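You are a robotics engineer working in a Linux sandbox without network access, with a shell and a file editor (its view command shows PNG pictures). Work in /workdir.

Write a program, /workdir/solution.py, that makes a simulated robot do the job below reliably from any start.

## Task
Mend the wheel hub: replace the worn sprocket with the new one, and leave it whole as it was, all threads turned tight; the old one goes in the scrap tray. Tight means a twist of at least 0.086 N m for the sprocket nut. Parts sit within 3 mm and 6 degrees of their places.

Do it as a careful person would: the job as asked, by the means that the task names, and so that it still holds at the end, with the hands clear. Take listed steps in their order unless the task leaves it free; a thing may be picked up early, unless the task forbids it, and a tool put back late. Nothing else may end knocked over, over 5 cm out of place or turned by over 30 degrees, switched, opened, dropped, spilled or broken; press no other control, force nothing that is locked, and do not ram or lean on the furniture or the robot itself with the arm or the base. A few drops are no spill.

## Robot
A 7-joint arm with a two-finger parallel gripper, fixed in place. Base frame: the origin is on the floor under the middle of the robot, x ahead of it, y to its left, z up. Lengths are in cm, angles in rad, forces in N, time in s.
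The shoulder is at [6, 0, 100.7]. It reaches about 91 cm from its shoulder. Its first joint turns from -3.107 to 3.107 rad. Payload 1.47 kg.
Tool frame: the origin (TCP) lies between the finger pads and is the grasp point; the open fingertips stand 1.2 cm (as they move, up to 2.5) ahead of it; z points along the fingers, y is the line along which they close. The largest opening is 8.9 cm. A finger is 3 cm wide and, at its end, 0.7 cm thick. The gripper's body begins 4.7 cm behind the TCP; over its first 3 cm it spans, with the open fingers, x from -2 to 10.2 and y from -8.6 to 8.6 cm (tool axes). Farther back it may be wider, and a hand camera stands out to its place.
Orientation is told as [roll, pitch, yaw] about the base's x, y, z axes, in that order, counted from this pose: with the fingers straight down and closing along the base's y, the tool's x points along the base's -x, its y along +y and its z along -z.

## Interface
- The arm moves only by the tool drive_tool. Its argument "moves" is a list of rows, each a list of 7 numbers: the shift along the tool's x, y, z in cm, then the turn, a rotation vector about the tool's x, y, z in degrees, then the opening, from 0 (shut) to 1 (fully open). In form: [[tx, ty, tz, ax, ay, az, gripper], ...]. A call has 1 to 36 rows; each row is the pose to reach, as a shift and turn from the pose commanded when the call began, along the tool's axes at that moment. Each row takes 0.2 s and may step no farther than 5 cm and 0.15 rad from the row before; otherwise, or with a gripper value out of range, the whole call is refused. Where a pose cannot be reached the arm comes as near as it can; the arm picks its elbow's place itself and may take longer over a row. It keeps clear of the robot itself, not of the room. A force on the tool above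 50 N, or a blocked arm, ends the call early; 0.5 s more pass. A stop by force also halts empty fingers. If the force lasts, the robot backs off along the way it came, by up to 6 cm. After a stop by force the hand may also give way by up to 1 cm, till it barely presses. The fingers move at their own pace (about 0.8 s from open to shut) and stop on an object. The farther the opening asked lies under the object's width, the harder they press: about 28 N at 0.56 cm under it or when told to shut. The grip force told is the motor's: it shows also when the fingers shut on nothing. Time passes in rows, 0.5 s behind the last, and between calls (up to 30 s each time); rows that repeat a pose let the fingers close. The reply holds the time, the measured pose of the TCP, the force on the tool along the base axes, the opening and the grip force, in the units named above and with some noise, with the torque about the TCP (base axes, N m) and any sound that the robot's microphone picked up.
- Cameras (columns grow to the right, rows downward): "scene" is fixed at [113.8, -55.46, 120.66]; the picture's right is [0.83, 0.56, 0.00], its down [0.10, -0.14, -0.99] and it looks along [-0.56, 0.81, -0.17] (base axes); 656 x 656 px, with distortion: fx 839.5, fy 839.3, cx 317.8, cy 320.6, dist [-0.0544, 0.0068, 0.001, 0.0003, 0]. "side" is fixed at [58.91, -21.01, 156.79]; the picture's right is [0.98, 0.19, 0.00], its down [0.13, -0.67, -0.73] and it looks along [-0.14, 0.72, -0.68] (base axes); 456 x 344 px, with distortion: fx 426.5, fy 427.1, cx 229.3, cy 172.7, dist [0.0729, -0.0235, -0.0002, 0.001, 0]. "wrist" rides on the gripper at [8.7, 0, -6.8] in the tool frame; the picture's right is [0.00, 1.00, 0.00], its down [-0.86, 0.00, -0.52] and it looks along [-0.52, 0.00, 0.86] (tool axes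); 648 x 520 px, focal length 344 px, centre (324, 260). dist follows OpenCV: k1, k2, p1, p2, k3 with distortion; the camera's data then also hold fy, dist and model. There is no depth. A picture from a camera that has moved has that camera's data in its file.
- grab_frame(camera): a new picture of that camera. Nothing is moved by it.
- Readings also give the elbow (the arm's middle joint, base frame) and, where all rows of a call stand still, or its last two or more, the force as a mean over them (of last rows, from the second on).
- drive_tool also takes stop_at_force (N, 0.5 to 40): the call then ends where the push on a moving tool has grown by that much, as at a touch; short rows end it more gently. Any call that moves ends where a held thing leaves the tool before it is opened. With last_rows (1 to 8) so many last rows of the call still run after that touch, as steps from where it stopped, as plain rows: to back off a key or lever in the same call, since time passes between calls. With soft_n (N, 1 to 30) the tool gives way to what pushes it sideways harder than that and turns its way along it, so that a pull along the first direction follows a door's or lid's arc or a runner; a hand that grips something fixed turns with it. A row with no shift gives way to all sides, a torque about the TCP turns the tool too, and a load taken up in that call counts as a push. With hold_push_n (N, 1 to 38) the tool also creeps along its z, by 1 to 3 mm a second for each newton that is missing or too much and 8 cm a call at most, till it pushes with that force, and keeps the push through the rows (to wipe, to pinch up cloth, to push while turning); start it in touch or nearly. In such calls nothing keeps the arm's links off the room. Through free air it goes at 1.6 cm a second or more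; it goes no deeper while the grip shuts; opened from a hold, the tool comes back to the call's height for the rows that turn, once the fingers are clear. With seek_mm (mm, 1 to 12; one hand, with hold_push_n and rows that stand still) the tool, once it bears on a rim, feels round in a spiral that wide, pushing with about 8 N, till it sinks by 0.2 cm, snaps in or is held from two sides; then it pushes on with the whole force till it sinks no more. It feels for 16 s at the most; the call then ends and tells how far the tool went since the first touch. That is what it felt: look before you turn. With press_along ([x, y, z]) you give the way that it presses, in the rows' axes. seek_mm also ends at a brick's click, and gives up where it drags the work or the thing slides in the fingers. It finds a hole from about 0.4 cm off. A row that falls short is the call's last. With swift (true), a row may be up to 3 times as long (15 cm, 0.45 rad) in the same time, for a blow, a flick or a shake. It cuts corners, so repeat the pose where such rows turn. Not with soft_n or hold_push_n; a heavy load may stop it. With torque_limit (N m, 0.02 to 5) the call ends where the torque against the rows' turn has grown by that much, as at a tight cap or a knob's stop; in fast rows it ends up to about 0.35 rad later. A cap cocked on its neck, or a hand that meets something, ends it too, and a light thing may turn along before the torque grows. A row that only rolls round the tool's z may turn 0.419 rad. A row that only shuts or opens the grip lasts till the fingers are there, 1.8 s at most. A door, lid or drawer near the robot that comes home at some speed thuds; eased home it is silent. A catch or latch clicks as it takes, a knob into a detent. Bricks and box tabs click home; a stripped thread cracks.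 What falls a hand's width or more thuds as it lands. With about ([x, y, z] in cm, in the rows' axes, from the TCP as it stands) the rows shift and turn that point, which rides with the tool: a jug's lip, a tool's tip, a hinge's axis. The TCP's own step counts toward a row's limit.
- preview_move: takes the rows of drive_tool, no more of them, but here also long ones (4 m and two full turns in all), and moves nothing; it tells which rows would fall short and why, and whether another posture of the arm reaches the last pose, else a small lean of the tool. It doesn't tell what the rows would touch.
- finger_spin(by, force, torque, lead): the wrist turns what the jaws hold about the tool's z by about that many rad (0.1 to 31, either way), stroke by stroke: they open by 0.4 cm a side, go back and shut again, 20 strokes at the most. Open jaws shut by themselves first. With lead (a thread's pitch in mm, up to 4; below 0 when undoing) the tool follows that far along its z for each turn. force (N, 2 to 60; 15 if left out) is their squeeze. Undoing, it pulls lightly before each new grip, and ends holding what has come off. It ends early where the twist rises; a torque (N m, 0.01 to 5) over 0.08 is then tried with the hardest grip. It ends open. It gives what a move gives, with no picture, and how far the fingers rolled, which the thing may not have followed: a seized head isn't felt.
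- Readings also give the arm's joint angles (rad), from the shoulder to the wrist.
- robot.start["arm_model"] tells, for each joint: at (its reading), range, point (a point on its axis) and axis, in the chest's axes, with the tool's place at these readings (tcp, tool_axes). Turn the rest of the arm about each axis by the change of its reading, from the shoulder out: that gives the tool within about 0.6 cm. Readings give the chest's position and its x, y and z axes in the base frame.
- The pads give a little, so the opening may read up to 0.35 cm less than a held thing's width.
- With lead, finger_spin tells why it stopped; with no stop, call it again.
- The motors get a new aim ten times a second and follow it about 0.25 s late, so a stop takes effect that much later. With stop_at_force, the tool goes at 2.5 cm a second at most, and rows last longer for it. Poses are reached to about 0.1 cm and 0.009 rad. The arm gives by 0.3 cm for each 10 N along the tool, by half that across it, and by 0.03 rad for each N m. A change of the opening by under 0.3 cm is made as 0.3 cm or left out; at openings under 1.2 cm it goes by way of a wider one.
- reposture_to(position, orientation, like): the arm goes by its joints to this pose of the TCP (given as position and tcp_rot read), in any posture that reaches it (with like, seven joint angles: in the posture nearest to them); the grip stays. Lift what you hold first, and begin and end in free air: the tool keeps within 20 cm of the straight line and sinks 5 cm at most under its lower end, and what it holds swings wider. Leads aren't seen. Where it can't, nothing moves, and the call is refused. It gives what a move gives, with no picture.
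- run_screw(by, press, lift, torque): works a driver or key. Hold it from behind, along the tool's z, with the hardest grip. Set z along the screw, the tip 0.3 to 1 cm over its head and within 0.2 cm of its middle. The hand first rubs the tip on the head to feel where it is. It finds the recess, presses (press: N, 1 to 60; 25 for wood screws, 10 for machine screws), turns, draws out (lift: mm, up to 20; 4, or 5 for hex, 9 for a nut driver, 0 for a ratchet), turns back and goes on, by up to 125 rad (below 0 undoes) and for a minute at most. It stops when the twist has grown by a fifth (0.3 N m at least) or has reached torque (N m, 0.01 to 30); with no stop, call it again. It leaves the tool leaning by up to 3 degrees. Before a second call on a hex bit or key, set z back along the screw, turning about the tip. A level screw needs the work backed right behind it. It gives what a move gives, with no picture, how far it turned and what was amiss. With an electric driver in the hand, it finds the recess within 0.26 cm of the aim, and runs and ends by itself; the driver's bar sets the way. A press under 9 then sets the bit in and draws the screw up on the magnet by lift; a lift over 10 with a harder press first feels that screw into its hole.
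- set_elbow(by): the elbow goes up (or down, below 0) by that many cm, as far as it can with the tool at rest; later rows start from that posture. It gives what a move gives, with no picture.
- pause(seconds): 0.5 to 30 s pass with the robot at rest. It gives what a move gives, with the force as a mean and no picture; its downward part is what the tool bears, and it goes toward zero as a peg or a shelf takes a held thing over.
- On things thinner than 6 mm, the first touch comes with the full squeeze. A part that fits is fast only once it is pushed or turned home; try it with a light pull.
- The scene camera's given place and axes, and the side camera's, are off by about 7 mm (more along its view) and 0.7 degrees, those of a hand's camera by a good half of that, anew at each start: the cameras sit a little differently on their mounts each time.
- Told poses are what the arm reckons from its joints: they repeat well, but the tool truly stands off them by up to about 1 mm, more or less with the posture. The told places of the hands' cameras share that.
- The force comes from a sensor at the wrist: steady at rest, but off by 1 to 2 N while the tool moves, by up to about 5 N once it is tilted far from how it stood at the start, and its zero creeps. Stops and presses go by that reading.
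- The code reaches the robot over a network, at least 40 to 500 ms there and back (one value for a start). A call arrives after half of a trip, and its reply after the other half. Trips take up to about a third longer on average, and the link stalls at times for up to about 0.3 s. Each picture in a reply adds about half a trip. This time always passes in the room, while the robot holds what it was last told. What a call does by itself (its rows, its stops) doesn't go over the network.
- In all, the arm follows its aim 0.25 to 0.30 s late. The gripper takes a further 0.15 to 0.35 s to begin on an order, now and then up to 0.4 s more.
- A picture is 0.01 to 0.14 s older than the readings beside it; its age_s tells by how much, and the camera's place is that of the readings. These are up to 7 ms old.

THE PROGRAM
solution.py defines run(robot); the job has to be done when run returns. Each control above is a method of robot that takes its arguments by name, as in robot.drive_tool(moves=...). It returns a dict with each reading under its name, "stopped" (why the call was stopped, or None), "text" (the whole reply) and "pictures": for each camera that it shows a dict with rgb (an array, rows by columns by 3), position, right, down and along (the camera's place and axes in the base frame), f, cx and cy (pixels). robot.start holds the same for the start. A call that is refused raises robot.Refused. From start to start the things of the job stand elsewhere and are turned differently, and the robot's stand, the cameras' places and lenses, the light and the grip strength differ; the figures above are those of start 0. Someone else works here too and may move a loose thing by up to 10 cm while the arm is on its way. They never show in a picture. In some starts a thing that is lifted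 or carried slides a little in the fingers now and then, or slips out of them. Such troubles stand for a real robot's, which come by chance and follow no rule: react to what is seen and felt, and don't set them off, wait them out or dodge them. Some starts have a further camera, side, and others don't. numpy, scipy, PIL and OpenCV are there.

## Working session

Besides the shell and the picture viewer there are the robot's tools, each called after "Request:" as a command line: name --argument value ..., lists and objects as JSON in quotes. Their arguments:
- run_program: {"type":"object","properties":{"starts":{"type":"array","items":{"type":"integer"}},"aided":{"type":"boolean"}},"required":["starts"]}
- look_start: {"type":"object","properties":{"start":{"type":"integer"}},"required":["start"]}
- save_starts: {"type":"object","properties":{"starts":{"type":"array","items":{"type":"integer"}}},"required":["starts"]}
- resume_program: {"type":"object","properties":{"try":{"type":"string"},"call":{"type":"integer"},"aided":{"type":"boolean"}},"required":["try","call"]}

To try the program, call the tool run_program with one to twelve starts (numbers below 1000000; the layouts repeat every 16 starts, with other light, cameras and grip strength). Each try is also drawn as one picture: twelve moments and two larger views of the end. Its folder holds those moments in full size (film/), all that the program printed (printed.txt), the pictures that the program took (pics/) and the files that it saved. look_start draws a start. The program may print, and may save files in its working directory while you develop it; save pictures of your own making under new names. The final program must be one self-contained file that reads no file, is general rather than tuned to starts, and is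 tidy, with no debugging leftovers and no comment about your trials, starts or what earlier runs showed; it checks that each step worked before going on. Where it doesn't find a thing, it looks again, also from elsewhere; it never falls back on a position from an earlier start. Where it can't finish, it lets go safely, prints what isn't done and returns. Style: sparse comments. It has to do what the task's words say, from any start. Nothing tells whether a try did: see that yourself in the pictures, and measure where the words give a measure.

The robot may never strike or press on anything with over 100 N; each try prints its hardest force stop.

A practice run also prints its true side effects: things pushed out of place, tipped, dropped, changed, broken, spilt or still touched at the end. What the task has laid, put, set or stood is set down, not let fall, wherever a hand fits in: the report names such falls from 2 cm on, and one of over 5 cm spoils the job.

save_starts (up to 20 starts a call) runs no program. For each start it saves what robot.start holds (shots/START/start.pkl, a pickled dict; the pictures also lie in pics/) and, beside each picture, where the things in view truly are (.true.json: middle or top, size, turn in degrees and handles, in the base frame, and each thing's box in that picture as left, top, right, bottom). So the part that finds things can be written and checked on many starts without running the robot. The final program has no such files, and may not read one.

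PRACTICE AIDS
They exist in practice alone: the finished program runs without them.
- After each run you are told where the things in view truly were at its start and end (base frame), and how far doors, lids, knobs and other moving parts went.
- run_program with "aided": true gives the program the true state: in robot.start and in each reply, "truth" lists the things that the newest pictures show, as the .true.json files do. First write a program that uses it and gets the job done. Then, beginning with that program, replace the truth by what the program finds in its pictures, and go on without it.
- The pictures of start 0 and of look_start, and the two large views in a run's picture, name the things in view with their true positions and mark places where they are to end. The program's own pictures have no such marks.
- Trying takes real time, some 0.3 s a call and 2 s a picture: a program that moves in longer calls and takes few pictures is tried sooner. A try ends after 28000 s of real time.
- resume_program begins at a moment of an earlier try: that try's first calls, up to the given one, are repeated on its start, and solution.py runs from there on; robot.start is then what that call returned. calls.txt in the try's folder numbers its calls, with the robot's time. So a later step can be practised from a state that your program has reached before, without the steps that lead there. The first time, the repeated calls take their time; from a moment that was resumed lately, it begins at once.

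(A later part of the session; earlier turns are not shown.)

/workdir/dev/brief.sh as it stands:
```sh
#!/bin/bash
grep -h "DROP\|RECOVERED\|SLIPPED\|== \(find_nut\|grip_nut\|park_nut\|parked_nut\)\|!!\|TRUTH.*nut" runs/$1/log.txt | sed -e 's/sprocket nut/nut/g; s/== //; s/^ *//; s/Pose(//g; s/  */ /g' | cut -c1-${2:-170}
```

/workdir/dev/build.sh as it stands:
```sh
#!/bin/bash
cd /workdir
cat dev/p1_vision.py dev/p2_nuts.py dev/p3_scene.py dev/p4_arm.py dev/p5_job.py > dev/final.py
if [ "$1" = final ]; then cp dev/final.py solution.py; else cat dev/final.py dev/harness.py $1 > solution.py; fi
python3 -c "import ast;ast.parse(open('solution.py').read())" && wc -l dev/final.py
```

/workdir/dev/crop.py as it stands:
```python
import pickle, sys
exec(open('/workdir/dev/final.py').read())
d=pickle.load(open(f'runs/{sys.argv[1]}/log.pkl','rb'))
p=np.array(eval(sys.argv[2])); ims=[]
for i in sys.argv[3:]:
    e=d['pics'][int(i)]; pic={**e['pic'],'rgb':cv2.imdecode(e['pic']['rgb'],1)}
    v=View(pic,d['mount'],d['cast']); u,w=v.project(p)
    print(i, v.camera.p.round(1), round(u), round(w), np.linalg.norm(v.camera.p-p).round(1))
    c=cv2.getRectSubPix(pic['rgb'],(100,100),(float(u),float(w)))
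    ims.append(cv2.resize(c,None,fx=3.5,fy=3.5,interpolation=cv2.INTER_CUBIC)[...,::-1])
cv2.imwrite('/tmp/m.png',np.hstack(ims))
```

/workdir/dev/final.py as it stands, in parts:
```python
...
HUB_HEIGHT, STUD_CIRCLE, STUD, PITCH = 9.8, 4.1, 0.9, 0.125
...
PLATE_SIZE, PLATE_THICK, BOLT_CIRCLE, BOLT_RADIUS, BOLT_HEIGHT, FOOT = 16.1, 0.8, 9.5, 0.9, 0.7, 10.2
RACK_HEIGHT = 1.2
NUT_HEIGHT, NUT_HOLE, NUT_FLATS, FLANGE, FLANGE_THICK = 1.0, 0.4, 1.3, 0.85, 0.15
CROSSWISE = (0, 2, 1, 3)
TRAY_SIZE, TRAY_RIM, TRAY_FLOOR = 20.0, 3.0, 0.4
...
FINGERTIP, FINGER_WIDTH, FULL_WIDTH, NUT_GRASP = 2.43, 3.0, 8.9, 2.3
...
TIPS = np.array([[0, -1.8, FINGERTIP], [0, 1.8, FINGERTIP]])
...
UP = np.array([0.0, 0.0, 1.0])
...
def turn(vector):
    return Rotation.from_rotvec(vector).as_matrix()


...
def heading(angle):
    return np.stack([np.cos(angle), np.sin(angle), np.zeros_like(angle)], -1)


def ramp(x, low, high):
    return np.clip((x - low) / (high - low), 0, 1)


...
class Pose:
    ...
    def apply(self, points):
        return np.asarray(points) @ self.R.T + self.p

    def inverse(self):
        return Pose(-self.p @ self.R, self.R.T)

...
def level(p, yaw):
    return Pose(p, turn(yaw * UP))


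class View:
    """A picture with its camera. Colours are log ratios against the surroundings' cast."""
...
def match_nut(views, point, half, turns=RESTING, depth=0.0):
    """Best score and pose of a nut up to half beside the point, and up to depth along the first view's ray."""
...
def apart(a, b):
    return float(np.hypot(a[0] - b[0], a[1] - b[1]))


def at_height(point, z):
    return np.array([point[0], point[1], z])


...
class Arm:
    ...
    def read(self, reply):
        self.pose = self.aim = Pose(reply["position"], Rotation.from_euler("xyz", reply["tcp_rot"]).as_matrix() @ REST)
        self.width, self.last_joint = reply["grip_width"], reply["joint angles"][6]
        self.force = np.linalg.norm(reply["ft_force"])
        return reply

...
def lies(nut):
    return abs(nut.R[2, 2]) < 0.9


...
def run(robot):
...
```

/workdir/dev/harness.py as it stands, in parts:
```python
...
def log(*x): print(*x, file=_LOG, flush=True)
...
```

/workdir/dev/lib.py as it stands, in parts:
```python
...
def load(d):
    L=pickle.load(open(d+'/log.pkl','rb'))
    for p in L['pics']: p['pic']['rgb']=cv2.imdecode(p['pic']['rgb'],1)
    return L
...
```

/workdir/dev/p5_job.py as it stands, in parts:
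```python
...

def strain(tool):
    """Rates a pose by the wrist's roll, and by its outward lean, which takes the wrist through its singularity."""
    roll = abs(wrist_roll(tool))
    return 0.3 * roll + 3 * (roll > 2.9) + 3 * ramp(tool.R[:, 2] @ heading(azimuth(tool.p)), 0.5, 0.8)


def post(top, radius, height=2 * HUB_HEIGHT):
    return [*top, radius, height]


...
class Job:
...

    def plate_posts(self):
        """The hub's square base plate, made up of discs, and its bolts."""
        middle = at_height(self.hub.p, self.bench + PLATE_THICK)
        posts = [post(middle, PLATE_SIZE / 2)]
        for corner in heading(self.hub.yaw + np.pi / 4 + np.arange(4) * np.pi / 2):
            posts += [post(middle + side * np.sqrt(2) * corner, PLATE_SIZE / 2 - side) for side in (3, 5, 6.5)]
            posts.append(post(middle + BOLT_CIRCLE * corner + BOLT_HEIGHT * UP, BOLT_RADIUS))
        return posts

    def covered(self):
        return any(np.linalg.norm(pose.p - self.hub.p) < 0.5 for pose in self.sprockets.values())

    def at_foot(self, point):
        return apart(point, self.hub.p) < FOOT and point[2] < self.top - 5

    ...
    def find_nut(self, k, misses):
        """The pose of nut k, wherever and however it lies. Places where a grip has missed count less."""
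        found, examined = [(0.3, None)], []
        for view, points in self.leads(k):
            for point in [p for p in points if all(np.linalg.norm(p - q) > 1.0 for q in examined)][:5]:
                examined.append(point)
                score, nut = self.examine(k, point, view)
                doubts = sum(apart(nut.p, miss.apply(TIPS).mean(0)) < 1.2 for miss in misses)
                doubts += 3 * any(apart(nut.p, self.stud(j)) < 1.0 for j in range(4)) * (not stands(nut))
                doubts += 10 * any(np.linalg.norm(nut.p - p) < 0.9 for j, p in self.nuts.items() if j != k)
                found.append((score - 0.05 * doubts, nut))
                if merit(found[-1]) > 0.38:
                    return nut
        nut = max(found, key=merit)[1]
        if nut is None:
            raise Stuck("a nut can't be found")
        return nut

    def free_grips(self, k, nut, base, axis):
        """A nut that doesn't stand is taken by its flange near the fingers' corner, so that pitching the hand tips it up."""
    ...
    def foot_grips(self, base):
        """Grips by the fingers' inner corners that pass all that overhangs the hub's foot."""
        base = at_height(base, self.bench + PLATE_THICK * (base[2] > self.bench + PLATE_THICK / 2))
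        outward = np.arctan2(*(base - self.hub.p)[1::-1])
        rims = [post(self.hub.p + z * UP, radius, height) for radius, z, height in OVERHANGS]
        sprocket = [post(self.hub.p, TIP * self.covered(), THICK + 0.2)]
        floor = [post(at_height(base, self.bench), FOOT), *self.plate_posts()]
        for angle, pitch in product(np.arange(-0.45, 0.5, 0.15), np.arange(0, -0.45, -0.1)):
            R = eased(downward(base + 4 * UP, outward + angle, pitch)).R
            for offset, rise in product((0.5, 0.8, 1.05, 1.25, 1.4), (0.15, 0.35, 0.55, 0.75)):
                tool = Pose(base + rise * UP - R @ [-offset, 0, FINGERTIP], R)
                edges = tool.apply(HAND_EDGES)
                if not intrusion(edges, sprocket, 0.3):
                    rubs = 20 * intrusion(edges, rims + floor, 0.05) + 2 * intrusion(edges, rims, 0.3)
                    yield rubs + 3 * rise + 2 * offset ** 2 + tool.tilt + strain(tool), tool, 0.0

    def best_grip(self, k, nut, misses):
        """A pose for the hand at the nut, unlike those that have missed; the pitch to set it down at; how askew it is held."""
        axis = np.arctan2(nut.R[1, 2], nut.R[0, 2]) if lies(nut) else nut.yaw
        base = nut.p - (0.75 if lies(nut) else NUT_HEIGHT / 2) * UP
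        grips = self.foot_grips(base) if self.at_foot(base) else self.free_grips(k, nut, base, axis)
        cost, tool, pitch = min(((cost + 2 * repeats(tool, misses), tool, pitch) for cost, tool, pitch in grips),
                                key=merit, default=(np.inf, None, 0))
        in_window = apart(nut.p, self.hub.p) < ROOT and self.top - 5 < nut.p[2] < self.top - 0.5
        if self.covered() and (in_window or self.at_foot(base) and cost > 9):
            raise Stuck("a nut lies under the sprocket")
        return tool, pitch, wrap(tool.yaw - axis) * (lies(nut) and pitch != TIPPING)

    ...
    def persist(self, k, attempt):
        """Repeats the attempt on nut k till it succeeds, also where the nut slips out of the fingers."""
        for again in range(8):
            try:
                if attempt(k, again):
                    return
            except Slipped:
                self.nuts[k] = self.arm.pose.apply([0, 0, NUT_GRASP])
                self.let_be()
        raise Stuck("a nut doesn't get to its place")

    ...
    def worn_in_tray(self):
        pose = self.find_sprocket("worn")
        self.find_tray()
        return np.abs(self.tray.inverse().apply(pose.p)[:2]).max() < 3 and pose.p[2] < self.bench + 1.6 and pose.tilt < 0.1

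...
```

Request:
run_program --starts '[344,345,346,347,348,349,350,351]' --aided true

```text
start 344: the program ran to its end; ended at 1843 s after 647 calls; force stops 0; side effects: none; picture: runs/030_start344/film.png
truly, at the start (base frame, cm): new sprocket middle [56.2, 50.6, 81.5], turned 0.0 degrees; sprocket nut middle [66.0, 25.8, 90.3], turned -45.0 degrees; sprocket nut middle [61.9, 29.9, 90.3], turned -45.0 degrees; sprocket nut middle [57.8, 25.8, 90.3], turned -45.0 degrees; sprocket nut middle [61.9, 21.7, 90.3], turned -45.0 degrees; worn sprocket middle [61.9, 25.8, 89.5], turned -45.0 degrees; scrap tray top [42.1, 36.4, 80.4], turned -45.0 degrees; scrap tray middle [42.1, 36.4, 81.5], turned -45.0 degrees; sprocket rest middle [56.2, 50.6, 80.6], turned -45.0 degrees
truly, at the end (base frame, cm): new sprocket middle [56.2, 50.6, 81.5], turned 0.0 degrees; sprocket nut middle [73.0, 12.3, 80.5], turned 160.0 degrees; sprocket nut middle [61.4, 8.4, 80.5], turned 158.0 degrees; sprocket nut middle [65.4, 8.7, 80.5], turned 38.0 degrees; sprocket nut middle [69.5, 10.0, 80.5], turned -141.0 degrees; worn sprocket middle [61.9, 25.8, 89.5], turned -45.0 degrees; scrap tray top [42.1, 36.4, 80.4], turned -45.0 degrees; scrap tray middle [42.1, 36.4, 81.5], turned -45.0 degrees

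start 345: the program ran to its end; ended at 8397 s after 3914 calls; force stops 0; side effects: none; picture: runs/030_start345/film.png
truly, at the start (base frame, cm): new sprocket middle [60.5, 11.0, 81.5], turned -45.0 degrees; sprocket nut middle [49.9, -13.4, 90.3], turned -90.0 degrees; sprocket nut middle [49.9, -7.6, 90.3], turned -90.0 degrees; sprocket nut middle [44.1, -7.6, 90.3], turned -90.0 degrees; sprocket nut middle [44.1, -13.4, 90.3], turned -90.0 degrees; worn sprocket middle [47.0, -10.5, 89.5], turned -90.0 degrees; scrap tray top [40.5, 11.0, 80.4], turned -90.0 degrees
truly, at the end (base frame, cm): new sprocket middle [60.7, 10.9, 81.5], turned -45.0 degrees; sprocket nut middle [46.8, -28.1, 80.5], turned 115.0 degrees; sprocket nut middle [35.3, -23.5, 80.5], turned 111.0 degrees; sprocket nut middle [45.1, -0.7, 80.8], turned -132.0 degrees; sprocket nut middle [42.6, -27.5, 80.5], turned 113.0 degrees; worn sprocket middle [43.1, 13.8, 80.7], turned -104.0 degrees; scrap tray top [42.9, 13.7, 80.4], turned -106.0 degrees; scrap tray middle [42.9, 13.7, 81.5], turned -106.0 degrees; sprocket rest middle [60.7, 10.9, 80.6], turned -90.0 degrees

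start 346: the program ran to its end; ended at 1360 s after 646 calls; force stops 0; side effects: none; picture: runs/030_start346/film.png
truly, at the start (base frame, cm): new sprocket middle [45.6, 54.1, 81.5], turned 0.0 degrees; sprocket nut middle [55.4, 29.3, 90.3], turned -45.0 degrees; sprocket nut middle [51.3, 33.4, 90.3], turned -45.0 degrees; sprocket nut middle [47.2, 29.3, 90.3], turned -45.0 degrees; sprocket nut middle [51.3, 25.2, 90.3], turned -45.0 degrees; worn sprocket middle [51.3, 29.3, 89.5], turned -45.0 degrees; scrap tray top [31.5, 40.0, 80.4], turned -45.0 degrees; scrap tray middle [31.5, 40.0, 81.5], turned -45.0 degrees; sprocket rest middle [45.6, 54.1, 80.6], turned -45.0 degrees
truly, at the end (base frame, cm): new sprocket middle [45.6, 54.1, 81.5], turned 0.0 degrees; sprocket nut middle [55.4, 29.3, 90.3], turned -45.0 degrees; sprocket nut middle [51.3, 33.4, 90.3], turned -45.0 degrees; sprocket nut middle [61.5, 15.1, 80.5], turned 165.0 degrees; sprocket nut middle [64.7, 18.0, 80.5], turned -164.0 degrees; worn sprocket middle [51.3, 29.3, 89.5], turned -45.0 degrees; scrap tray top [31.5, 40.0, 80.4], turned -45.0 degrees

start 347: the program ran to its end; ended at 1415 s after 372 calls; force stops 0; side effects: none; picture: runs/030_start347/film.png
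truly, at the start (base frame, cm): new sprocket middle [42.1, 50.6, 81.5], turned 0.0 degrees; sprocket nut middle [51.8, 25.8, 90.3], turned -45.0 degrees; sprocket nut middle [47.7, 29.9, 90.3], turned -45.0 degrees; sprocket nut middle [43.6, 25.8, 90.3], turned -45.0 degrees; sprocket nut middle [47.7, 21.7, 90.3], turned -45.0 degrees; worn sprocket middle [47.7, 25.8, 89.5], turned -45.0 degrees; scrap tray top [27.9, 36.4, 80.4], turned -45.0 degrees; scrap tray middle [27.9, 36.4, 81.5], turned -45.0 degrees; sprocket rest middle [42.1, 50.6, 80.6], turned -45.0 degrees
truly, at the end (base frame, cm): new sprocket middle [42.1, 50.6, 81.5], turned 0.0 degrees; sprocket nut middle [59.7, 13.1, 80.5], turned 163.0 degrees; sprocket nut middle [48.4, 8.4, 80.5], turned 161.0 degrees; sprocket nut middle [52.4, 8.9, 80.5], turned 40.0 degrees; sprocket nut middle [56.4, 10.6, 80.5], turned 162.0 degrees; worn sprocket middle [47.7, 25.8, 89.5], turned -45.0 degrees; scrap tray top [27.9, 36.4, 80.4], turned -45.0 degrees; scrap tray middle [27.9, 36.4, 81.5], turned -45.0 degrees

start 348: the program ran to its end; ended at 1326 s after 556 calls; force stops 0; side effects: none; picture: runs/030_start348/film.png
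truly, at the start (base frame, cm): new sprocket middle [52.7, 54.1, 81.5], turned 0.0 degrees; sprocket nut middle [62.4, 29.4, 90.3], turned -45.0 degrees; sprocket nut middle [58.3, 33.5, 90.3], turned -45.0 degrees; sprocket nut middle [54.2, 29.4, 90.3], turned -45.0 degrees; sprocket nut middle [58.3, 25.3, 90.3], turned -45.0 degrees; worn sprocket middle [58.3, 29.4, 89.5], turned -45.0 degrees; scrap tray top [38.5, 40.0, 80.4], turned -45.0 degrees
truly, at the end (base frame, cm): new sprocket middle [52.7, 54.1, 81.5], turned 0.0 degrees; sprocket nut middle [62.4, 29.4, 90.3], turned -45.0 degrees; sprocket nut middle [58.3, 33.5, 90.3], turned -45.0 degrees; sprocket nut middle [63.1, 12.6, 80.5], turned 163.0 degrees; sprocket nut middle [66.9, 14.1, 80.5], turned 103.0 degrees; worn sprocket middle [58.3, 29.4, 89.5], turned -45.0 degrees; scrap tray top [38.5, 40.0, 80.4], turned -45.0 degrees; scrap tray middle [38.5, 40.0, 81.5], turned -45.0 degrees

start 349: the program ran to its end; ended at 651 s after 191 calls; force stops 0; side effects: hub nut1 on the floor; picture: runs/030_start349/film.png
truly, at the start (base frame, cm): new sprocket middle [56.2, 50.6, 81.5], turned 0.0 degrees; sprocket nut middle [66.0, 25.8, 90.3], turned -45.0 degrees; sprocket nut middle [61.9, 29.9, 90.3], turned -45.0 degrees; sprocket nut middle [57.8, 25.8, 90.3], turned -45.0 degrees; sprocket nut middle [61.9, 21.7, 90.3], turned -45.0 degrees; worn sprocket middle [61.9, 25.8, 89.5], turned -45.0 degrees; scrap tray top [42.1, 36.4, 80.4], turned -45.0 degrees
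truly, at the end (base frame, cm): new sprocket middle [56.2, 50.6, 81.5], turned 0.0 degrees; sprocket nut middle [66.0, 25.8, 90.3], turned -45.0 degrees; sprocket nut middle [26.7, 22.3, 0.5], turned 142.0 degrees; sprocket nut middle [66.7, 9.0, 80.5], turned 158.0 degrees; sprocket nut middle [61.9, 21.7, 90.3], turned -45.0 degrees; worn sprocket middle [61.9, 25.8, 89.5], turned -45.0 degrees; scrap tray top [42.1, 36.4, 80.4], turned -45.0 degrees; scrap tray middle [42.1, 36.4, 81.5], turned -45.0 degrees

start 350: the program ran to its end; ended at 1510 s after 643 calls; force stops 0; side effects: none; picture: runs/030_start350/film.png
truly, at the start (base frame, cm): new sprocket middle [60.5, 6.0, 81.5], turned -45.0 degrees; sprocket nut middle [49.9, -18.4, 90.3], turned -90.0 degrees; sprocket nut middle [49.9, -12.6, 90.3], turned -90.0 degrees; sprocket nut middle [44.1, -12.6, 90.3], turned -90.0 degrees; sprocket nut middle [44.1, -18.4, 90.3], turned -90.0 degrees; worn sprocket middle [47.0, -15.5, 89.5], turned -90.0 degrees; scrap tray top [40.5, 6.0, 80.4], turned -90.0 degrees
truly, at the end (base frame, cm): new sprocket middle [60.5, 6.0, 81.5], turned -45.0 degrees; sprocket nut middle [49.9, -18.4, 90.3], turned -90.0 degrees; sprocket nut middle [49.9, -12.6, 90.3], turned -90.0 degrees; sprocket nut middle [41.4, -32.2, 80.5], turned -132.0 degrees; sprocket nut middle [37.7, -30.3, 80.5], turned 167.0 degrees; worn sprocket middle [47.0, -15.5, 89.5], turned -90.0 degrees; scrap tray top [40.5, 6.0, 80.4], turned -90.0 degrees; scrap tray middle [40.5, 6.0, 81.5], turned -90.0 degrees

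start 351: the program ran to its end; ended at 1759 s after 597 calls; force stops 0; side effects: none; picture: runs/030_start351/film.png
truly, at the start (base frame, cm): new sprocket middle [4.0, 60.5, 81.5], turned 45.0 degrees; sprocket nut middle [28.4, 49.9, 90.3], turned 0.0 degrees; sprocket nut middle [22.6, 49.9, 90.3], turned 0.0 degrees; sprocket nut middle [22.6, 44.1, 90.3], turned 0.0 degrees; sprocket nut middle [28.4, 44.1, 90.3], turned 0.0 degrees; worn sprocket middle [25.5, 47.0, 89.5], turned 0.0 degrees; scrap tray top [4.0, 40.5, 80.4], turned 0.0 degrees; scrap tray middle [4.0, 40.5, 81.5], turned 0.0 degrees; sprocket rest middle [4.0, 60.5, 80.6], turned 0.0 degrees
truly, at the end (base frame, cm): new sprocket middle [4.0, 60.5, 81.5], turned 45.0 degrees; sprocket nut middle [37.2, 34.0, 80.5], turned -102.0 degrees; sprocket nut middle [39.9, 37.1, 80.5], turned 78.0 degrees; sprocket nut middle [41.9, 40.9, 80.5], turned -101.0 degrees; sprocket nut middle [42.9, 44.8, 80.5], turned -100.0 degrees; worn sprocket middle [25.5, 47.0, 89.5], turned 0.0 degrees; scrap tray top [4.0, 40.5, 80.4], turned 0.0 degrees; scrap tray middle [4.0, 40.5, 81.5], turned 0.0 degrees
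```

```bash
cd /workdir; for s in 344 345 346 347 348 349 350 351; do echo "--- $s"; grep -h "DROP\|RECOVERED\|LOST\|!!\|STOP.*force on" runs/030_start$s/log.txt | sed -e 's/Pose(//g; s/  */ /g; s/was \[[^]]*\], yaw [-0-9.]*,//' | cut -c1-110 | paste -sd'|' | sed 's/|RECOVERED/ => /g' | tr '|' '\n'; done
```

```text
--- 344
DROP 1 covered True  tilt 103.1) r 8.1 a 27 dir -133 cost 2.6 =>  1 177
DROP 2 covered True  tilt 103.1) r 7.3 a 22 dir -138 cost 5.0 =>  2 128
--- 345
DROP 1 covered True  tilt 0.0) r 7.2 a 26 dir 131 cost 5.6
 !! best_grip (1,) Stuck('a nut lies under the sprocket')
 !! take_nut (1,) Stuck('a nut lies under the sprocket')
LOST 1 1267
 !! take_nut (1,) Stuck("a nut can't be picked up")
LOST 1 6081
--- 346
DROP 1 pitch [59.59 16.66 90.04] r 15.2 =>  1 257 [ 0.2 0.4 0.1 1.7 -0.1 1. 0. ]
DROP 2 move [64.78 11.91 95.39] r 22.1 =>  2 246 [ 0.1 0.4 0.1 1.7 -0.1 1. 0. ]
DROP 3 move [56.29 20.36 95.39] r 10.3 =>  3 82 [ 0.1 0.4 0.1 1.7 -0.1 1. 0. ]
DROP 4 move [50.79 25.75 95.32] r 3.7 =>  4 82 [ 0.2 0.4 0.1 1.7 -0.1 1. 0. ]
DROP 5 pitch [63.24 14.76 89.37] r 18.9 =>  5 225 [ 0.2 0.4 0. 1.7 -0. 1. 0. ]
--- 347
DROP 1 covered True  tilt 0.0) r 7.3 a -28 dir -15 cost 5.1 =>  1 243
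DROP 2 covered True  tilt 0.0) r 7.9 a -28 dir -14 cost 2.9 =>  2 114
--- 348
DROP 1 still [63.1 19.1 95.26] r 11.3 =>  1 118 [ 0.1 0.6 0.1 1.5 -0.1 1.1 0.1]
DROP 2 move [62.04 20.4 95.26] r 9.7 =>  2 136 [ 0.1 0.6 0.2 1.5 -0.2 1.1 0.1]
DROP 3 pitch [66.57 12.28 88.27] r 19.0 =>  3 39 [ 0.1 0.6 0.2 1.4 -0.1 1.1 0.1]
DROP 4 move [62.66 19.65 95.3 ] r 10.7 =>  4 97 [ 0. 0.6 0.2 1.5 -0.2 1.1 0.1]
DROP 5 move [68.83 11.7 95.3 ] r 20.6 =>  5 91 [ 0.1 0.6 0.2 1.4 -0.2 1.1 0.1]
DROP 6 move [67.37 13.6 95.27] r 18.2
 !! park_nut (2,) Slipped('a part has slipped out of the fingers')
 !! take_nut (2,) Slipped('a part has slipped out of the fingers') =>  6 356 [ 0.1 0.6 0.2 1.4 -0.1 1.1 0.1]
--- 349
DROP 1 move [62.31 14.31 95.35] r 11.5 =>  1 83 [ 0.1 0.4 0.1 1.8 -0. 1. 0. ]
DROP 2 still [62.26 15.12 95.33] r 10.7
 !! find_nut (0,) Stuck("a nut can't be found")
 !! take_nut (0,) Stuck("a nut can't be found")
LOST 2 94 [ 0.2 0.1 0.3 1.9 -0.1 0.6 0.1]
--- 350
DROP 1 still [ 42.61 -25.93 95.23] r 11.3 =>  1 131 [-0.4 0.2 -0.3 2.2 0.1 0.8 -0.1]
DROP 2 move [ 40.25 -38.11 95.26] r 23.6 =>  2 88 [-0.3 0.2 -0.4 2.1 0.1 0.9 -0.1]
DROP 3 move [ 43.27 -22.4 95.24] r 7.8 =>  3 180 [-0.4 0.2 -0.3 2.2 0.1 0.8 -0.1]
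DROP 4 move [ 40.87 -35.22 95.26] r 20.6 =>  4 167 [-0.4 0.2 -0.4 2.2 0.1 0.8 -0. ]
DROP 5 pitch [ 40.49 -33.69 87.19] r 19.3 =>  5 265 [-0.3 0.2 -0.5 2.2 0.1 0.8 -0.1]
--- 351
DROP 1 covered True  tilt 0.0) r 7.5 a -22 dir 0 cost 2.8
 !! take_nut (1,) Slipped('a part has slipped out of the fingers') =>  1 125
DROP 2 covered True  tilt 103.1) r 8.0 a -21 dir 1 cost 1.4 =>  2 235
DROP 3 covered True  tilt 103.1) r 7.1 a 24 dir 46 cost 5.2 =>  3 246
```

```bash
cd /workdir && awk "/DROP 1/{f=1} f" runs/030_start345/log.txt | grep -h "DROP\|RECOVERED\|LOST\|== \(find_nut\|grip_nut\|park_nut\)\|!!\|TRUTH.*tray" | sed -e 's/Pose(//g; s/== //; s/^ *//; s/  */ /g; s/find_nut (1, (.*->/find ->/' | cut -c1-170 | head -50
```

```text
DROP 1 covered True was [ 39.369 -25.76 80.466], yaw 34.5, tilt 0.0) r 7.2 a 26 dir 131 cost 5.6
TRUTH sprocket nut [45.1, -0.7, 80.8] y-132.0 t103; scrap tray [40.4, 11.3, 81.5] y-90.0 t0
find -> [41.086 6.687 80.811], yaw 176.9, tilt 103.1)
grip_nut ([41.086 6.687 80.811], yaw 176.9, tilt 103.1), [41.536 6.663 82.591], yaw -3.1, tilt 180.0)) -> None
find -> [40.845 6.661 79.926], yaw -142.6, tilt 180.0)
grip_nut ([40.845 6.661 79.926], yaw -142.6, tilt 180.0), [41.6 7.239 81.956], yaw 37.4, tilt 180.0)) -> None
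find -> [40.81 6.661 79.881], yaw -179.0, tilt 180.0)
grip_nut ([40.81 6.661 79.881], yaw -179.0, tilt 180.0), [40.35 5.83 81.911], yaw -119.0, tilt 180.0)) -> None
find -> [40.81 6.676 79.896], yaw -177.9, tilt 180.0)
grip_nut ([40.81 6.676 79.896], yaw -177.9, tilt 180.0), [40.306 7.482 81.926], yaw 122.1, tilt 180.0)) -> None
find -> [45.111 -0.794 80.751], yaw -135.0, tilt 103.1)
grip_nut ([45.111 -0.794 80.751], yaw -135.0, tilt 103.1), [45.193 -0.059 82.684], yaw 83.6, tilt 174.3)) -> None
find -> [45.106 -0.804 80.706], yaw -133.6, tilt 103.1)
grip_nut ([45.106 -0.804 80.706], yaw -133.6, tilt 103.1), [44.956 -0.018 82.546], yaw 100.8, tilt 180.0)) -> None
find -> [48.339 1.154 80.551], yaw -85.0, tilt 103.1)
grip_nut ([48.339 1.154 80.551], yaw -85.0, tilt 103.1), [48.299 1.602 82.331], yaw 95.0, tilt 180.0)) -> None
find -> [48.058 -4.658 88.716], yaw 78.4, tilt 103.1)
!! best_grip (1,) Stuck('a nut lies under the sprocket')
!! take_nut (1,) Stuck('a nut lies under the sprocket')
LOST 1 1267
find -> [40.754 6.436 80.291], yaw -151.0, tilt 180.0)
grip_nut ([40.754 6.436 80.291], yaw -151.0, tilt 180.0), [41.568 5.946 82.321], yaw -31.0, tilt 180.0)) -> None
find -> [40.822 6.553 79.926], yaw -168.0, tilt 180.0)
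grip_nut ([40.822 6.553 79.926], yaw -168.0, tilt 180.0), [41.752 6.752 81.956], yaw 12.0, tilt 180.0)) -> None
find -> [40.842 6.563 79.961], yaw -167.1, tilt 180.0)
grip_nut ([40.842 6.563 79.961], yaw -167.1, tilt 180.0), [40.564 5.655 81.991], yaw -107.1, tilt 180.0)) -> None
find -> [45.106 -0.821 80.781], yaw -132.6, tilt 103.1)
grip_nut ([45.106 -0.821 80.781], yaw -132.6, tilt 103.1), [45.235 -0.338 82.546], yaw 75.1, tilt 180.0)) -> None
find -> [45.136 -0.846 80.736], yaw -134.0, tilt 103.1)
grip_nut ([45.136 -0.846 80.736], yaw -134.0, tilt 103.1), [45.043 -0.355 82.546], yaw 100.7, tilt 180.0)) -> None
find -> [40.874 11.083 80.291], yaw -173.9, tilt 180.0)
grip_nut ([40.874 11.083 80.291], yaw -173.9, tilt 180.0), [41.819 11.184 82.321], yaw 6.1, tilt 180.0)) -> None
find -> [42.078 1.344 81.061], yaw -86.6, tilt 103.1)
grip_nut ([42.078 1.344 81.061], yaw -86.6, tilt 103.1), [42.051 1.793 82.841], yaw 93.4, tilt 180.0)) -> None
find -> [42.018 1.592 81.936], yaw -86.6, tilt 103.1)
grip_nut ([42.018 1.592 81.936], yaw -86.6, tilt 103.1), [41.991 2.041 83.716], yaw 93.4, tilt 180.0)) -> None
find -> [42.018 1.592 81.811], yaw -87.0, tilt 103.1)
grip_nut ([42.018 1.592 81.811], yaw -87.0, tilt 103.1), [41.994 2.041 83.591], yaw 93.0, tilt 180.0)) -> None
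find -> [45.157 -0.843 80.761], yaw -132.6, tilt 103.1)
grip_nut ([45.157 -0.843 80.761], yaw -132.6, tilt 103.1), [44.894 -0.087 82.546], yaw 109.2, tilt 180.0)) -> None
find -> [48.294 1.285 80.936], yaw -87.9, tilt 103.1)
grip_nut ([48.294 1.285 80.936], yaw -87.9, tilt 103.1), [48.278 1.734 82.716], yaw 92.1, tilt 180.0)) -> None
TRUTH scrap tray [40.5, 11.3, 81.5] y-90.0 t0
find -> [49.928 2.573 81.951], yaw 3.0, tilt 103.1)
grip_nut ([49.928 2.573 81.951], yaw 3.0, tilt 103.1), [50.132 2.974 83.731], yaw 63.0, tilt 180.0)) -> None
TRUTH new sprocket [60.7, 10.9, 81.5] y-45.0 t0; worn sprocket [43.1, 13.8, 80.7] y-104.0 t0; scrap tray [42.9, 13.7, 81.5] y-106.0 t0; sprocket rest [60.7, 10.9, 80.6] y
find -> [42.092 8.961 80.291], yaw -172.1, tilt 180.0)
grip_nut ([42.092 8.961 80.291], yaw -172.1, tilt 180.0), [42.675 8.212 82.321], yaw -52.1, tilt 180.0)) -> None
find -> [41.965 9.083 79.936], yaw -139.0, tilt 180.0)
grip_nut ([41.965 9.083 79.936], yaw -139.0, tilt 180.0), [42.863 8.774 81.966], yaw -19.0, tilt 180.0)) -> None
```

```bash
cd /workdir && awk '/DROP 1/{f=1} f' runs/030_start345/log.txt | grep "PIC\|examine (" | grep -B3 -m1 "41.086" | cut -c1-150; awk '/DROP 1/{f=1} f' runs/030_start345/log.txt | grep "examine (\|new_specks" | head -24 | sed -e 's/Pose(//g; s/== //; s/^ *//; s/  */ /g' | cut -c1-130
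```

```text
 240 PIC#56 f/examine/look_at/look
 244 PIC#57 f/examine/look_at/look
 248 PIC#58 f/examine/look_at/look
     == examine (1, [40.767  6.785 81.466], view) -> (0.40, Pose([41.086  6.687 80.811], yaw 176.9, tilt 103.1))
examine (1, [ 43.001 -18.098 92.766], view) -> (0.22, [ 42.968 -18.652 92.136], yaw -174.5, tilt 103.1))
new_specks ([ 46.967 -27.715 81.466], [ 36.067 -23.015 81.466], [50.867 3.085 81.466], [50.867 -5.415 81.466], [42.567 -5.415 81.4
examine (1, [49.808 -7.214 89.566], view) -> (0.21, [49.758 -7.214 89.531], yaw 164.0, tilt 103.1))
examine (1, [ 49.808 -13.148 89.566], view) -> (0.24, [ 49.686 -12.449 89.236], yaw 159.5, tilt 103.1))
examine (1, [ 44.013 -13.148 89.566], view) -> (0.27, [ 43.943 -13.152 89.751], yaw 177.6, tilt 103.1))
examine (1, [ 46.867 -26.215 81.466], view) -> (0.18, [ 47.013 -26.765 80.291], yaw 72.9, tilt 103.1))
examine (1, [ 43.067 -25.715 81.466], view) -> (0.19, [ 42.577 -25.846 80.336], yaw -176.9, tilt 103.1))
new_specks ([ 46.667 -27.815 81.466], [ 42.567 -27.215 81.466], [ 46.767 -26.315 81.466], [ 42.867 -25.715 81.466])
new_specks ([ 47.167 -27.315 81.466], [ 36.367 -21.915 81.466], [ 43.067 -27.015 81.466], [ 47.467 -25.815 81.466], [ 35.967 -23.4
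examine (1, [43.847 -7.597 89.566], view) -> (0.25, [43.662 -7.532 89.581], yaw -141.1, tilt 103.1))
examine (1, [40.767 6.785 81.466], view) -> (0.40, [41.086 6.687 80.811], yaw 176.9, tilt 103.1))
examine (1, [41.186 6.642 80.811], view) -> (0.56, [40.845 6.661 79.926], yaw -142.6, tilt 180.0))
examine (1, [40.825 6.646 79.926], view) -> (0.56, [40.81 6.661 79.881], yaw -179.0, tilt 180.0))
examine (1, [40.795 6.676 79.881], view) -> (0.56, [40.81 6.676 79.896], yaw -177.9, tilt 180.0))
examine (1, [40.81 6.676 79.896], view) -> (0.56, [40.795 6.676 79.881], yaw -176.9, tilt 180.0))
new_specks ([ 35.867 -23.415 81.466], [ 46.867 -27.515 81.466], [50.867 3.185 81.466], [42.567 -5.415 81.466], [50.867 -5.315 81.4
examine (1, [49.816 -7.157 89.566], view) -> (0.23, [49.816 -7.342 89.666], yaw 161.9, tilt 103.1))
examine (1, [ 44.024 -13.16 89.566], view) -> (0.27, [ 43.939 -13.164 89.816], yaw 177.0, tilt 103.1))
examine (1, [ 49.816 -13.09 89.566], view) -> (0.29, [ 49.837 -13.37 90.051], yaw 158.1, tilt 103.1))
examine (1, [ 35.967 -21.915 81.466], view) -> (0.22, [ 35.227 -22.359 80.751], yaw 12.9, tilt 103.1))
examine (1, [ 46.767 -26.015 81.466], view) -> (0.20, [ 46.793 -26.377 80.291], yaw 180.0, tilt 103.1))
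new_specks ([ 46.767 -27.515 81.466], [ 42.767 -26.915 81.466], [ 46.667 -26.015 81.466], [ 42.867 -25.415 81.466])
examine (1, [ 42.867 -25.415 81.466], view) -> (0.19, [ 42.625 -26.003 80.291], yaw 179.0, tilt 103.1))
new_specks ([ 47.067 -27.415 81.466], [ 36.367 -22.215 81.466], [ 43.067 -26.915 81.466], [ 47.367 -25.915 81.466], [ 35.767 -23.6
```

```bash
cd /workdir && python3 dev/crop.py 030_start345 "[40.81,6.67,80.4]" 56 57 58 && cp /tmp/m.png /tmp/a.png && python3 - <<'EOF'
import pickle,cv2,numpy as np
d=pickle.load(open('/workdir/runs/030_start345/log.pkl','rb'))
im=cv2.imdecode(d['pics'][55]['pic']['rgb'],1)[:350,:,::-1]
a=cv2.imread('/tmp/a.png')
cv2.imwrite('/tmp/m.png',np.hstack([im,a[:,:700]]))
print([(i,p['where']) for i,p in enumerate(d['pics'][50:57],50)])
EOF
```

```text
56 [44.1 -0.7 94.1] 321 255 15.9
57 [48.8  5.9 94.1] 323 255 15.8
58 [45.5 13.3 94.1] 327 256 15.9
[(50, 'f/examine/look_at/look'), (51, 'f/find_nut/leads/look'), (52, 'f/find_nut/leads/look'), (53, 'f/examine/look_at/look'), (54, 'f/examine/look_at/look'), (55, 'f/examine/look_at/look'), (56, 'f/examine/look_at/look')]
```

View /tmp/m.png

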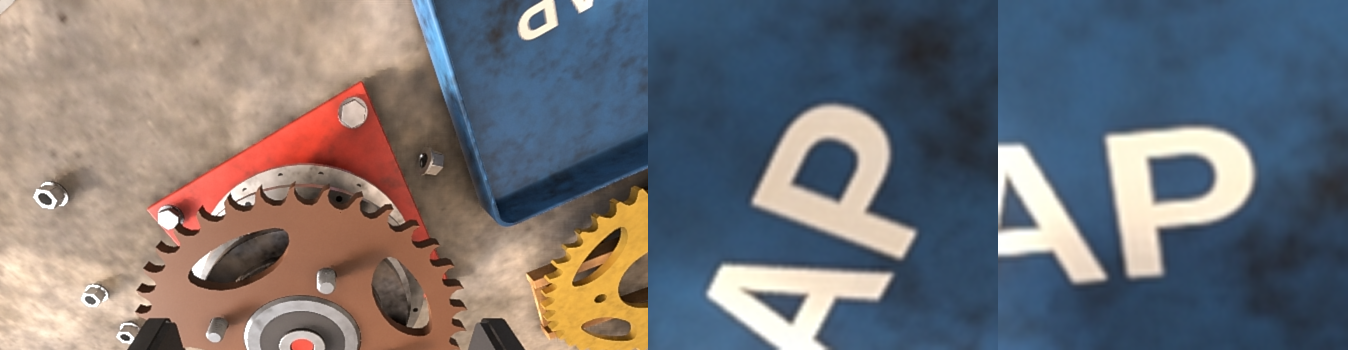

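```bash
cd /workdir && cat > dev/t_exam.py <<'EOF'
import pickle, sys, re, glob
from multiprocessing import Pool
exec(open('/workdir/dev/final.py').read())
def one(run):
    d=pickle.load(open(f'{run}/log.pkl','rb')); out=[]
    def V(i):
        e=d['pics'][i]; return View({**e['pic'],'rgb':cv2.imdecode(e['pic']['rgb'],1)},d['mount'],d['cast'])
    lead=None; ex=[]; bench=d['hub'][0][2]-HUB_HEIGHT; seen=[]
    for line in open(f'{run}/log.txt'):
        m=re.search(r'PIC#(\d+) (\S+)',line)
        if m:
            if 'leads' in m[2]: lead=int(m[1])
            elif 'examine' in m[2]: ex.append(int(m[1]))
        m=re.search(r'== examine \(\d, \[([^\]]*)\], view\) -> \(([-\d.]+)',line)
        if m:
            p=np.array(m[1].split(),float); ids=[lead]+ex[-3:]; ex=[]
            if float(m[2])<0.27 or sum(np.linalg.norm(p-q)<0.7 for q in seen)>1: continue
            seen.append(p)
            views=[V(i) for i in ids]
            tr=[np.array(t['centre']) for i in ids[1:] for t in d['pics'][i]['truth'] or [] if 'nut' in t['name'] and 'centre' in t]
            r=[]
            for depth in (1.0,1.5):
                s,n=match_nut(views,p,0.7,depth=depth)
                err=min([np.linalg.norm(n.p-t) for t in tr],default=9)
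                r.append((s,n.p[2]-(0.75 if lies(n) else 0.5)-bench,err,lies(n)))
            out.append((run[-7:],p,r))
    return out
if __name__=='__main__':
    with Pool(4) as P: res=sum(P.map(one,sorted(glob.glob('runs/030_*')+glob.glob('runs/029_*'))),[])
    pickle.dump(res,open('/tmp/exam.pkl','wb')); print(len(res))
EOF
nproc; time timeout 570 python3 dev/t_exam.py
```

```text
2
195
real	4m15.061s
user	6m38.692s
sys	0m9.445s
```

```bash
cd /workdir && python3 - <<'EOF'
import pickle,numpy as np
res=pickle.load(open('/tmp/exam.pkl','rb'))
for k in (0,1):
    a=np.array([r[k] for _,_,r in res],float)
    real=a[:,2]<0.6
    print('depth',k,'real',real.sum(),'scores',np.percentile(a[real,0],[0,5,25,50]).round(2),'base',np.sort(a[real,1])[:5].round(2), 'err',np.percentile(a[real,2],[50,90]).round(2))
    f=a[~real]; f=f[f[:,0]>0.33]
    print(' false >0.33:',len(f),' not sunk(-0.3):',(f[:,1]>-0.3).sum())
for run,p,r in res:
    if r[1][2]>=0.6 and r[1][0]>0.36: print(run,p.round(1),np.round(r[0],2),np.round(r[1],2))
EOF
```

```text
depth 0 real 88 scores [0.28 0.35 0.42 0.51] base [-0.42 -0.26 -0.25 -0.22 -0.18] err [0.18 0.36]
 false >0.33: 37  not sunk(-0.3): 27
depth 1 real 87 scores [0.3  0.37 0.42 0.52] base [-0.41 -0.26 -0.25 -0.22 -0.18] err [0.18 0.35]
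 false >0.33: 43  not sunk(-0.3): 19
tart340 [32.1 47.5 81.6] [ 0.39 -0.26 21.29  1.  ] [ 0.39 -0.26 21.29  1.  ]
tart340 [32.4 46.  80.6] [ 0.44 -0.51 19.31  0.  ] [ 0.44 -0.51 19.31  0.  ]
tart340 [33.2 45.2 80. ] [ 0.42 -0.44 18.96  0.  ] [ 0.42 -0.44 18.96  0.  ]
tart340 [32.1 47.5 81.6] [ 0.39 -0.25 21.29  1.  ] [ 0.39 -0.25 21.29  1.  ]
tart340 [31.  47.9 81.6] [ 0.39 -0.03 21.08  1.  ] [ 0.41 -0.51 21.19  0.  ]
tart341 [27.5 36.6 81.6] [ 0.36 -0.17 14.69  0.  ] [ 0.43 -0.59 14.86  0.  ]
tart343 [35.3 36.4 81.5] [ 0.34 -0.17 22.67  0.  ] [ 0.41 -0.58 22.91  0.  ]
tart343 [35.2 36.2 81.5] [ 0.36 -0.17 22.71  0.  ] [ 0.42 -0.56 22.91  0.  ]
tart345 [40.8  6.8 81.5] [0.4  0.15 8.28 1.  ] [0.4  0.15 8.28 1.  ]
tart345 [41.2  6.6 80.8] [ 0.56 -0.48  8.42  0.  ] [ 0.56 -0.48  8.42  0.  ]
tart345 [40.8  6.6 79.9] [ 0.56 -0.52  8.45  0.  ] [ 0.56 -0.52  8.45  0.  ]
tart345 [40.8  6.7 79.9] [ 0.56 -0.51  8.45  0.  ] [ 0.56 -0.51  8.45  0.  ]
tart345 [40.8  6.8 81.5] [0.4  0.14 8.27 1.  ] [0.4  0.14 8.27 1.  ]
tart345 [48.6  0.9 81.5] [0.36 1.1  3.81 1.  ] [0.36 1.1  3.81 1.  ]
tart345 [49.   0.6 81.5] [ 0.36 -0.1   3.61  1.  ] [ 0.36 -0.1   3.61  1.  ]
tart345 [40.1 13.8 81.5] [ 0.33 -0.42 17.05  1.  ] [ 0.38 -0.83 17.36  1.  ]
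tart345 [49.9  1.1 80.6] [0.35 1.01 4.49 1.  ] [0.36 1.27 4.58 1.  ]
tart345 [40.1 13.8 81.5] [ 0.34 -0.37 17.04  1.  ] [ 0.38 -0.55 17.18  0.  ]
tart345 [40.7  5.6 81.5] [ 0.47 -0.17  8.27  0.  ] [ 0.53 -0.47  8.35  0.  ]
tart345 [40.8  5.6 81.5] [ 0.47 -0.17  8.26  0.  ] [ 0.53 -0.47  8.35  0.  ]
tart345 [40.5 10.2 80.3] [ 0.38 -0.57 12.53  0.  ] [ 0.38 -0.57 12.53  0.  ]
tart345 [43.1  1.5 81.1] [0.42 1.17 3.92 1.  ] [0.42 1.17 3.92 1.  ]
tart345 [43.7 -6.4 89.6] [ 0.36  8.16 10.58  0.  ] [ 0.36  8.16 10.58  0.  ]
tart345 [41.9  1.7 81.9] [0.42 0.96 3.83 1.  ] [0.42 0.96 3.83 1.  ]
tart345 [42.8  1.6 81.8] [0.42 1.11 3.9  1.  ] [0.42 1.11 3.9  1.  ]
tart345 [49.9  1.3 80.9] [0.38 1.4  5.91 1.  ] [0.38 1.44 5.93 1.  ]
tart345 [49.6  2.7 82. ] [0.41 1.38 5.72 1.  ] [0.41 1.38 5.72 1.  ]
tart345 [43.4 12.7 81.5] [ 0.32 -0.34 14.4   1.  ] [ 0.39 -0.6  14.21  0.  ]
tart345 [42.5  8.1 81.5] [ 0.46 -0.17 10.02  0.  ] [ 0.51 -0.43 10.15  0.  ]
tart345 [42.   9.  80.3] [ 0.52 -0.46 10.16  0.  ] [ 0.52 -0.46 10.16  0.  ]
tart345 [42.   9.1 79.9] [ 0.51 -0.45 10.17  0.  ] [ 0.51 -0.45 10.17  0.  ]
tart345 [42.6  8.1 81.5] [ 0.45 -0.17 10.05  0.  ] [ 0.52 -0.48 10.17  0.  ]
tart345 [43.4 12.9 81.5] [ 0.33 -0.28 14.01  1.  ] [ 0.38 -0.59 14.29  0.  ]
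```

```bash
cd /workdir && python3 - <<'EOF'
s=open('dev/p5_job.py').read()
s=s.replace('''def strain(tool):''','''def underside(nut):
    return nut.p - (NUT_LIES if lies(nut) else NUT_HEIGHT / 2) * UP


def strain(tool):''')
s=s.replace('''        base = nut.p - (0.75 if lies(nut) else NUT_HEIGHT / 2) * UP
''','''        base = underside(nut)
''')
old=s[s.index('    def plate_posts(self):'):s.index('    def covered(self):')]
new='''    def low_posts(self):
        """The hub's square base plate with its bolts, and the tray's rim, made up of discs."""
        middle = at_height(self.hub.p, self.bench + PLATE_THICK)
        posts = [post(middle, PLATE_SIZE / 2)]
        for corner in heading(self.hub.yaw + np.pi / 4 + np.arange(4) * np.pi / 2):
            posts += [post(middle + side * np.sqrt(2) * corner, PLATE_SIZE / 2 - side) for side in (3, 5, 6.5)]
            posts.append(post(middle + BOLT_CIRCLE * corner + BOLT_HEIGHT * UP, BOLT_RADIUS))
        for side, step in product(heading(self.tray.yaw + np.arange(4) * np.pi / 2), np.arange(-1, 1, 0.1)):
            posts.append(post(self.tray.p + (TRAY_SIZE / 2 - 0.3) * (side + step * np.cross(UP, side)), 0.4))
        return posts

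    def off_tray(self, point):
        """How far the point lies off the tray's middle, along the tray's sides."""
        return np.abs(self.tray.inverse().apply(point)[:2]).max()

'''
s=s.replace(old,new).replace('plate_posts','low_posts')
s=s.replace('''        return np.abs(self.tray.inverse().apply(pose.p)[:2]).max() < 3 and pose''','''        return self.off_tray(pose.p) < 3 and pose''')
s=s.replace('''        """The pose of nut k, wherever and however it lies. Places where a grip has missed count less."""''','''        """The pose of nut k, wherever and however it lies. Flat marks and places where a grip has missed count less."""''')
s=s.replace('''                doubts = sum(apart(nut.p, miss.apply(TIPS).mean(0)) < 1.2 for miss in misses)
''','''                floor = self.bench + TRAY_FLOOR * (self.off_tray(nut.p) < TRAY_SIZE / 2)
                doubts = sum(apart(nut.p, miss.apply(TIPS).mean(0)) < 1.2 for miss in misses)
                doubts += 5 * ramp(floor - underside(nut)[2], 0.15, 0.6)
''')
s=s.replace("product((0.5, 0.8, 1.05, 1.25, 1.4), (0.15","product((0, 0.5, 0.8, 1.05, 1.25, 1.4), (0.15")
s=s.replace('''        """Grips by the fingers' inner corners that pass all that overhangs the hub's foot."""''','''        """Grips, mostly by the fingers' inner corners, that pass all that overhangs the hub's foot."""''')
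open('dev/p5_job.py','w').write(s)
s=open('dev/p1_vision.py').read()
s=s.replace("NUT_HEIGHT, NUT_HOLE, NUT_FLATS, FLANGE, FLANGE_THICK = 1.0, 0.4, 1.3, 0.85, 0.15","NUT_HEIGHT, NUT_HOLE, NUT_FLATS, NUT_LIES, FLANGE, FLANGE_THICK = 1.0, 0.4, 1.3, 0.75, 0.85, 0.15")
open('dev/p1_vision.py','w').write(s)
EOF
dev/build.sh; cat > /tmp/t.py <<'EOF'
import time
exec(open('/workdir/dev/final.py').read())
np.set_printoptions(precision=2,suppress=True)
class R: start=dict(position=[0,0,0],tcp_rot=[0,0,0],grip_width=0,ft_force=[0,0,0]); 
R.start['joint angles']=[0]*7
j=Job(R); j.hub=level([47,-10.5,89.8],0); j.room=np.full((161,161),9.); j.tray=level([40.4,11.3,83],0); j.sprockets={'worn':j.hub}
for p in ([45.1,-0.75,80.75],[45.1,-1.3,80.75],[45.1,0.2,80.75],[41,-0.5,80.75],[36,-0.5,80.75],[40,4,81.15],[47,-3,81.55]):
    nut=Pose(p,turn(np.radians(-133)*UP)@turn([0,1.8,0])); t0=time.time()
    b=underside(nut)
    g=list(j.foot_grips(b) if j.at_foot(b) else j.free_grips(1,nut,b,np.radians(-133)))
    c,tool,pitch=min(g,key=merit)
    print(p,j.at_foot(b),round(c,1),tool.p,round(np.degrees(tool.yaw)),round(tool.tilt,2),tool.inverse().apply(b),round(time.time()-t0,1))
EOF
python3 /tmp/t.py
```

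```text
1336 dev/final.py
[45.1, -0.75, 80.75] True 1.7 [45.09 -0.51 82.77] 92 0.1 [0.03 0.   2.78] 0.8
[45.1, -1.3, 80.75] True 2.4 [45.06 -0.56 82.72] 93 0.1 [-0.47  0.    2.78] 0.7
[45.1, 0.2, 80.75] False 12.7 [45.9   1.05 82.86] 47 0.3 [-0.27  0.    3.08] 0.0
[41, -0.5, 80.75] False 7.7 [40.87 -0.07 82.53] 107 0.0 [-0.45  0.    2.53] 0.0
[36, -0.5, 80.75] False 4.8 [35.69 -0.83 82.53] -133 0.0 [-0.45  0.    2.53] 0.0
[40, 4, 81.15] False 5.0 [39.87  4.43 82.93] 107 0.0 [-0.45  0.    2.53] 0.0
[47, -3, 81.55] True 1.8 [47.21 -1.61 82.99] 81 0.4 [-0.44  0.    2.57] 0.3
```

```bash
cd /workdir && ls runs/023_start311 | head; head -5 runs/023_start311/calls.txt | cut -c1-220; grep -h -o "stopped[^;]*" runs/023_start311/calls.txt | cut -c1-80 | sort | uniq -c | sort -rn | head; awk 'length>125' dev/final.py; python3 -m pyflakes dev/final.py 2>&1 | head; python3 - <<'EOF'
import re,ast
s=open('/workdir/dev/final.py').read()
t=ast.parse(s)
names=set()
for n in ast.walk(t):
    if isinstance(n,(ast.FunctionDef,ast.ClassDef)): names.add(n.name)
for n in t.body:
    if isinstance(n,ast.Assign):
        for m in ast.walk(n.targets[0]):
            if isinstance(m,ast.Name): names.add(m.id)
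print([n for n in names if len(re.findall(r'\b'+n+r'\b',s))<2])
EOF
```

```text
calls.txt
film
film.png
pics
printed.txt
solution.py
1 4.7 s reposture_to
2 6.7 s drive_tool
3 6.7 s grab_frame
4 8.2 s drive_tool
5 8.3 s grab_frame
HAND_EDGES = np.array([*product((-1.55, -0.5, 0.5, 1.55), (-2.2, -1.5, -0.7, 0.7, 1.5, 2.2), np.arange(FINGERTIP, -4.7, -0.3)),
        """A pose for the hand at the nut, unlike those that have missed; the pitch to set it down at; how askew it is held."""
python3.13: No module named pyflakes
['__mul__']
```

```bash
cd /workdir && python3 - <<'EOF'
s=open('dev/p1_vision.py').read()
s=s.replace('''HAND_EDGES = np.array([*product((-1.55, -0.5, 0.5, 1.55), (-2.2, -1.5, -0.7, 0.7, 1.5, 2.2), np.arange(FINGERTIP, -4.7, -0.3)),
''','''HAND_EDGES = np.array([*product((-1.55, -0.5, 0.5, 1.55), (-2.2, -1.5, -0.7, 0.7, 1.5, 2.2),
                                np.arange(FINGERTIP, -4.7, -0.3)),
''')
open('dev/p1_vision.py','w').write(s)
s=open('dev/p5_job.py').read()
s=s.replace('''"""A pose for the hand at the nut, unlike those that have missed; the pitch to set it down at; how askew it is held."""''','''"""A pose for the hand, unlike those that have missed; the pitch to set the nut down at; how askew it is held."""''')
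s=s.replace('''            except Slipped:
                self.nuts[k] = self.arm''','''            except Slipped:
                print("A nut has slipped out of the fingers.")
                self.nuts[k] = self.arm''')
s=s.replace('''            except Slipped:
                placed = False''','''            except Slipped:
                print(f"The {name} sprocket has slipped out of the fingers.")
                placed = False''')
open('dev/p5_job.py','w').write(s)
EOF
dev/build.sh; awk 'length>125' dev/final.py; diff <(sed -n '1,$p' dev/final_023.py) dev/final.py | grep -c '^[<>]'
```

```text
1339 dev/final.py
244
```

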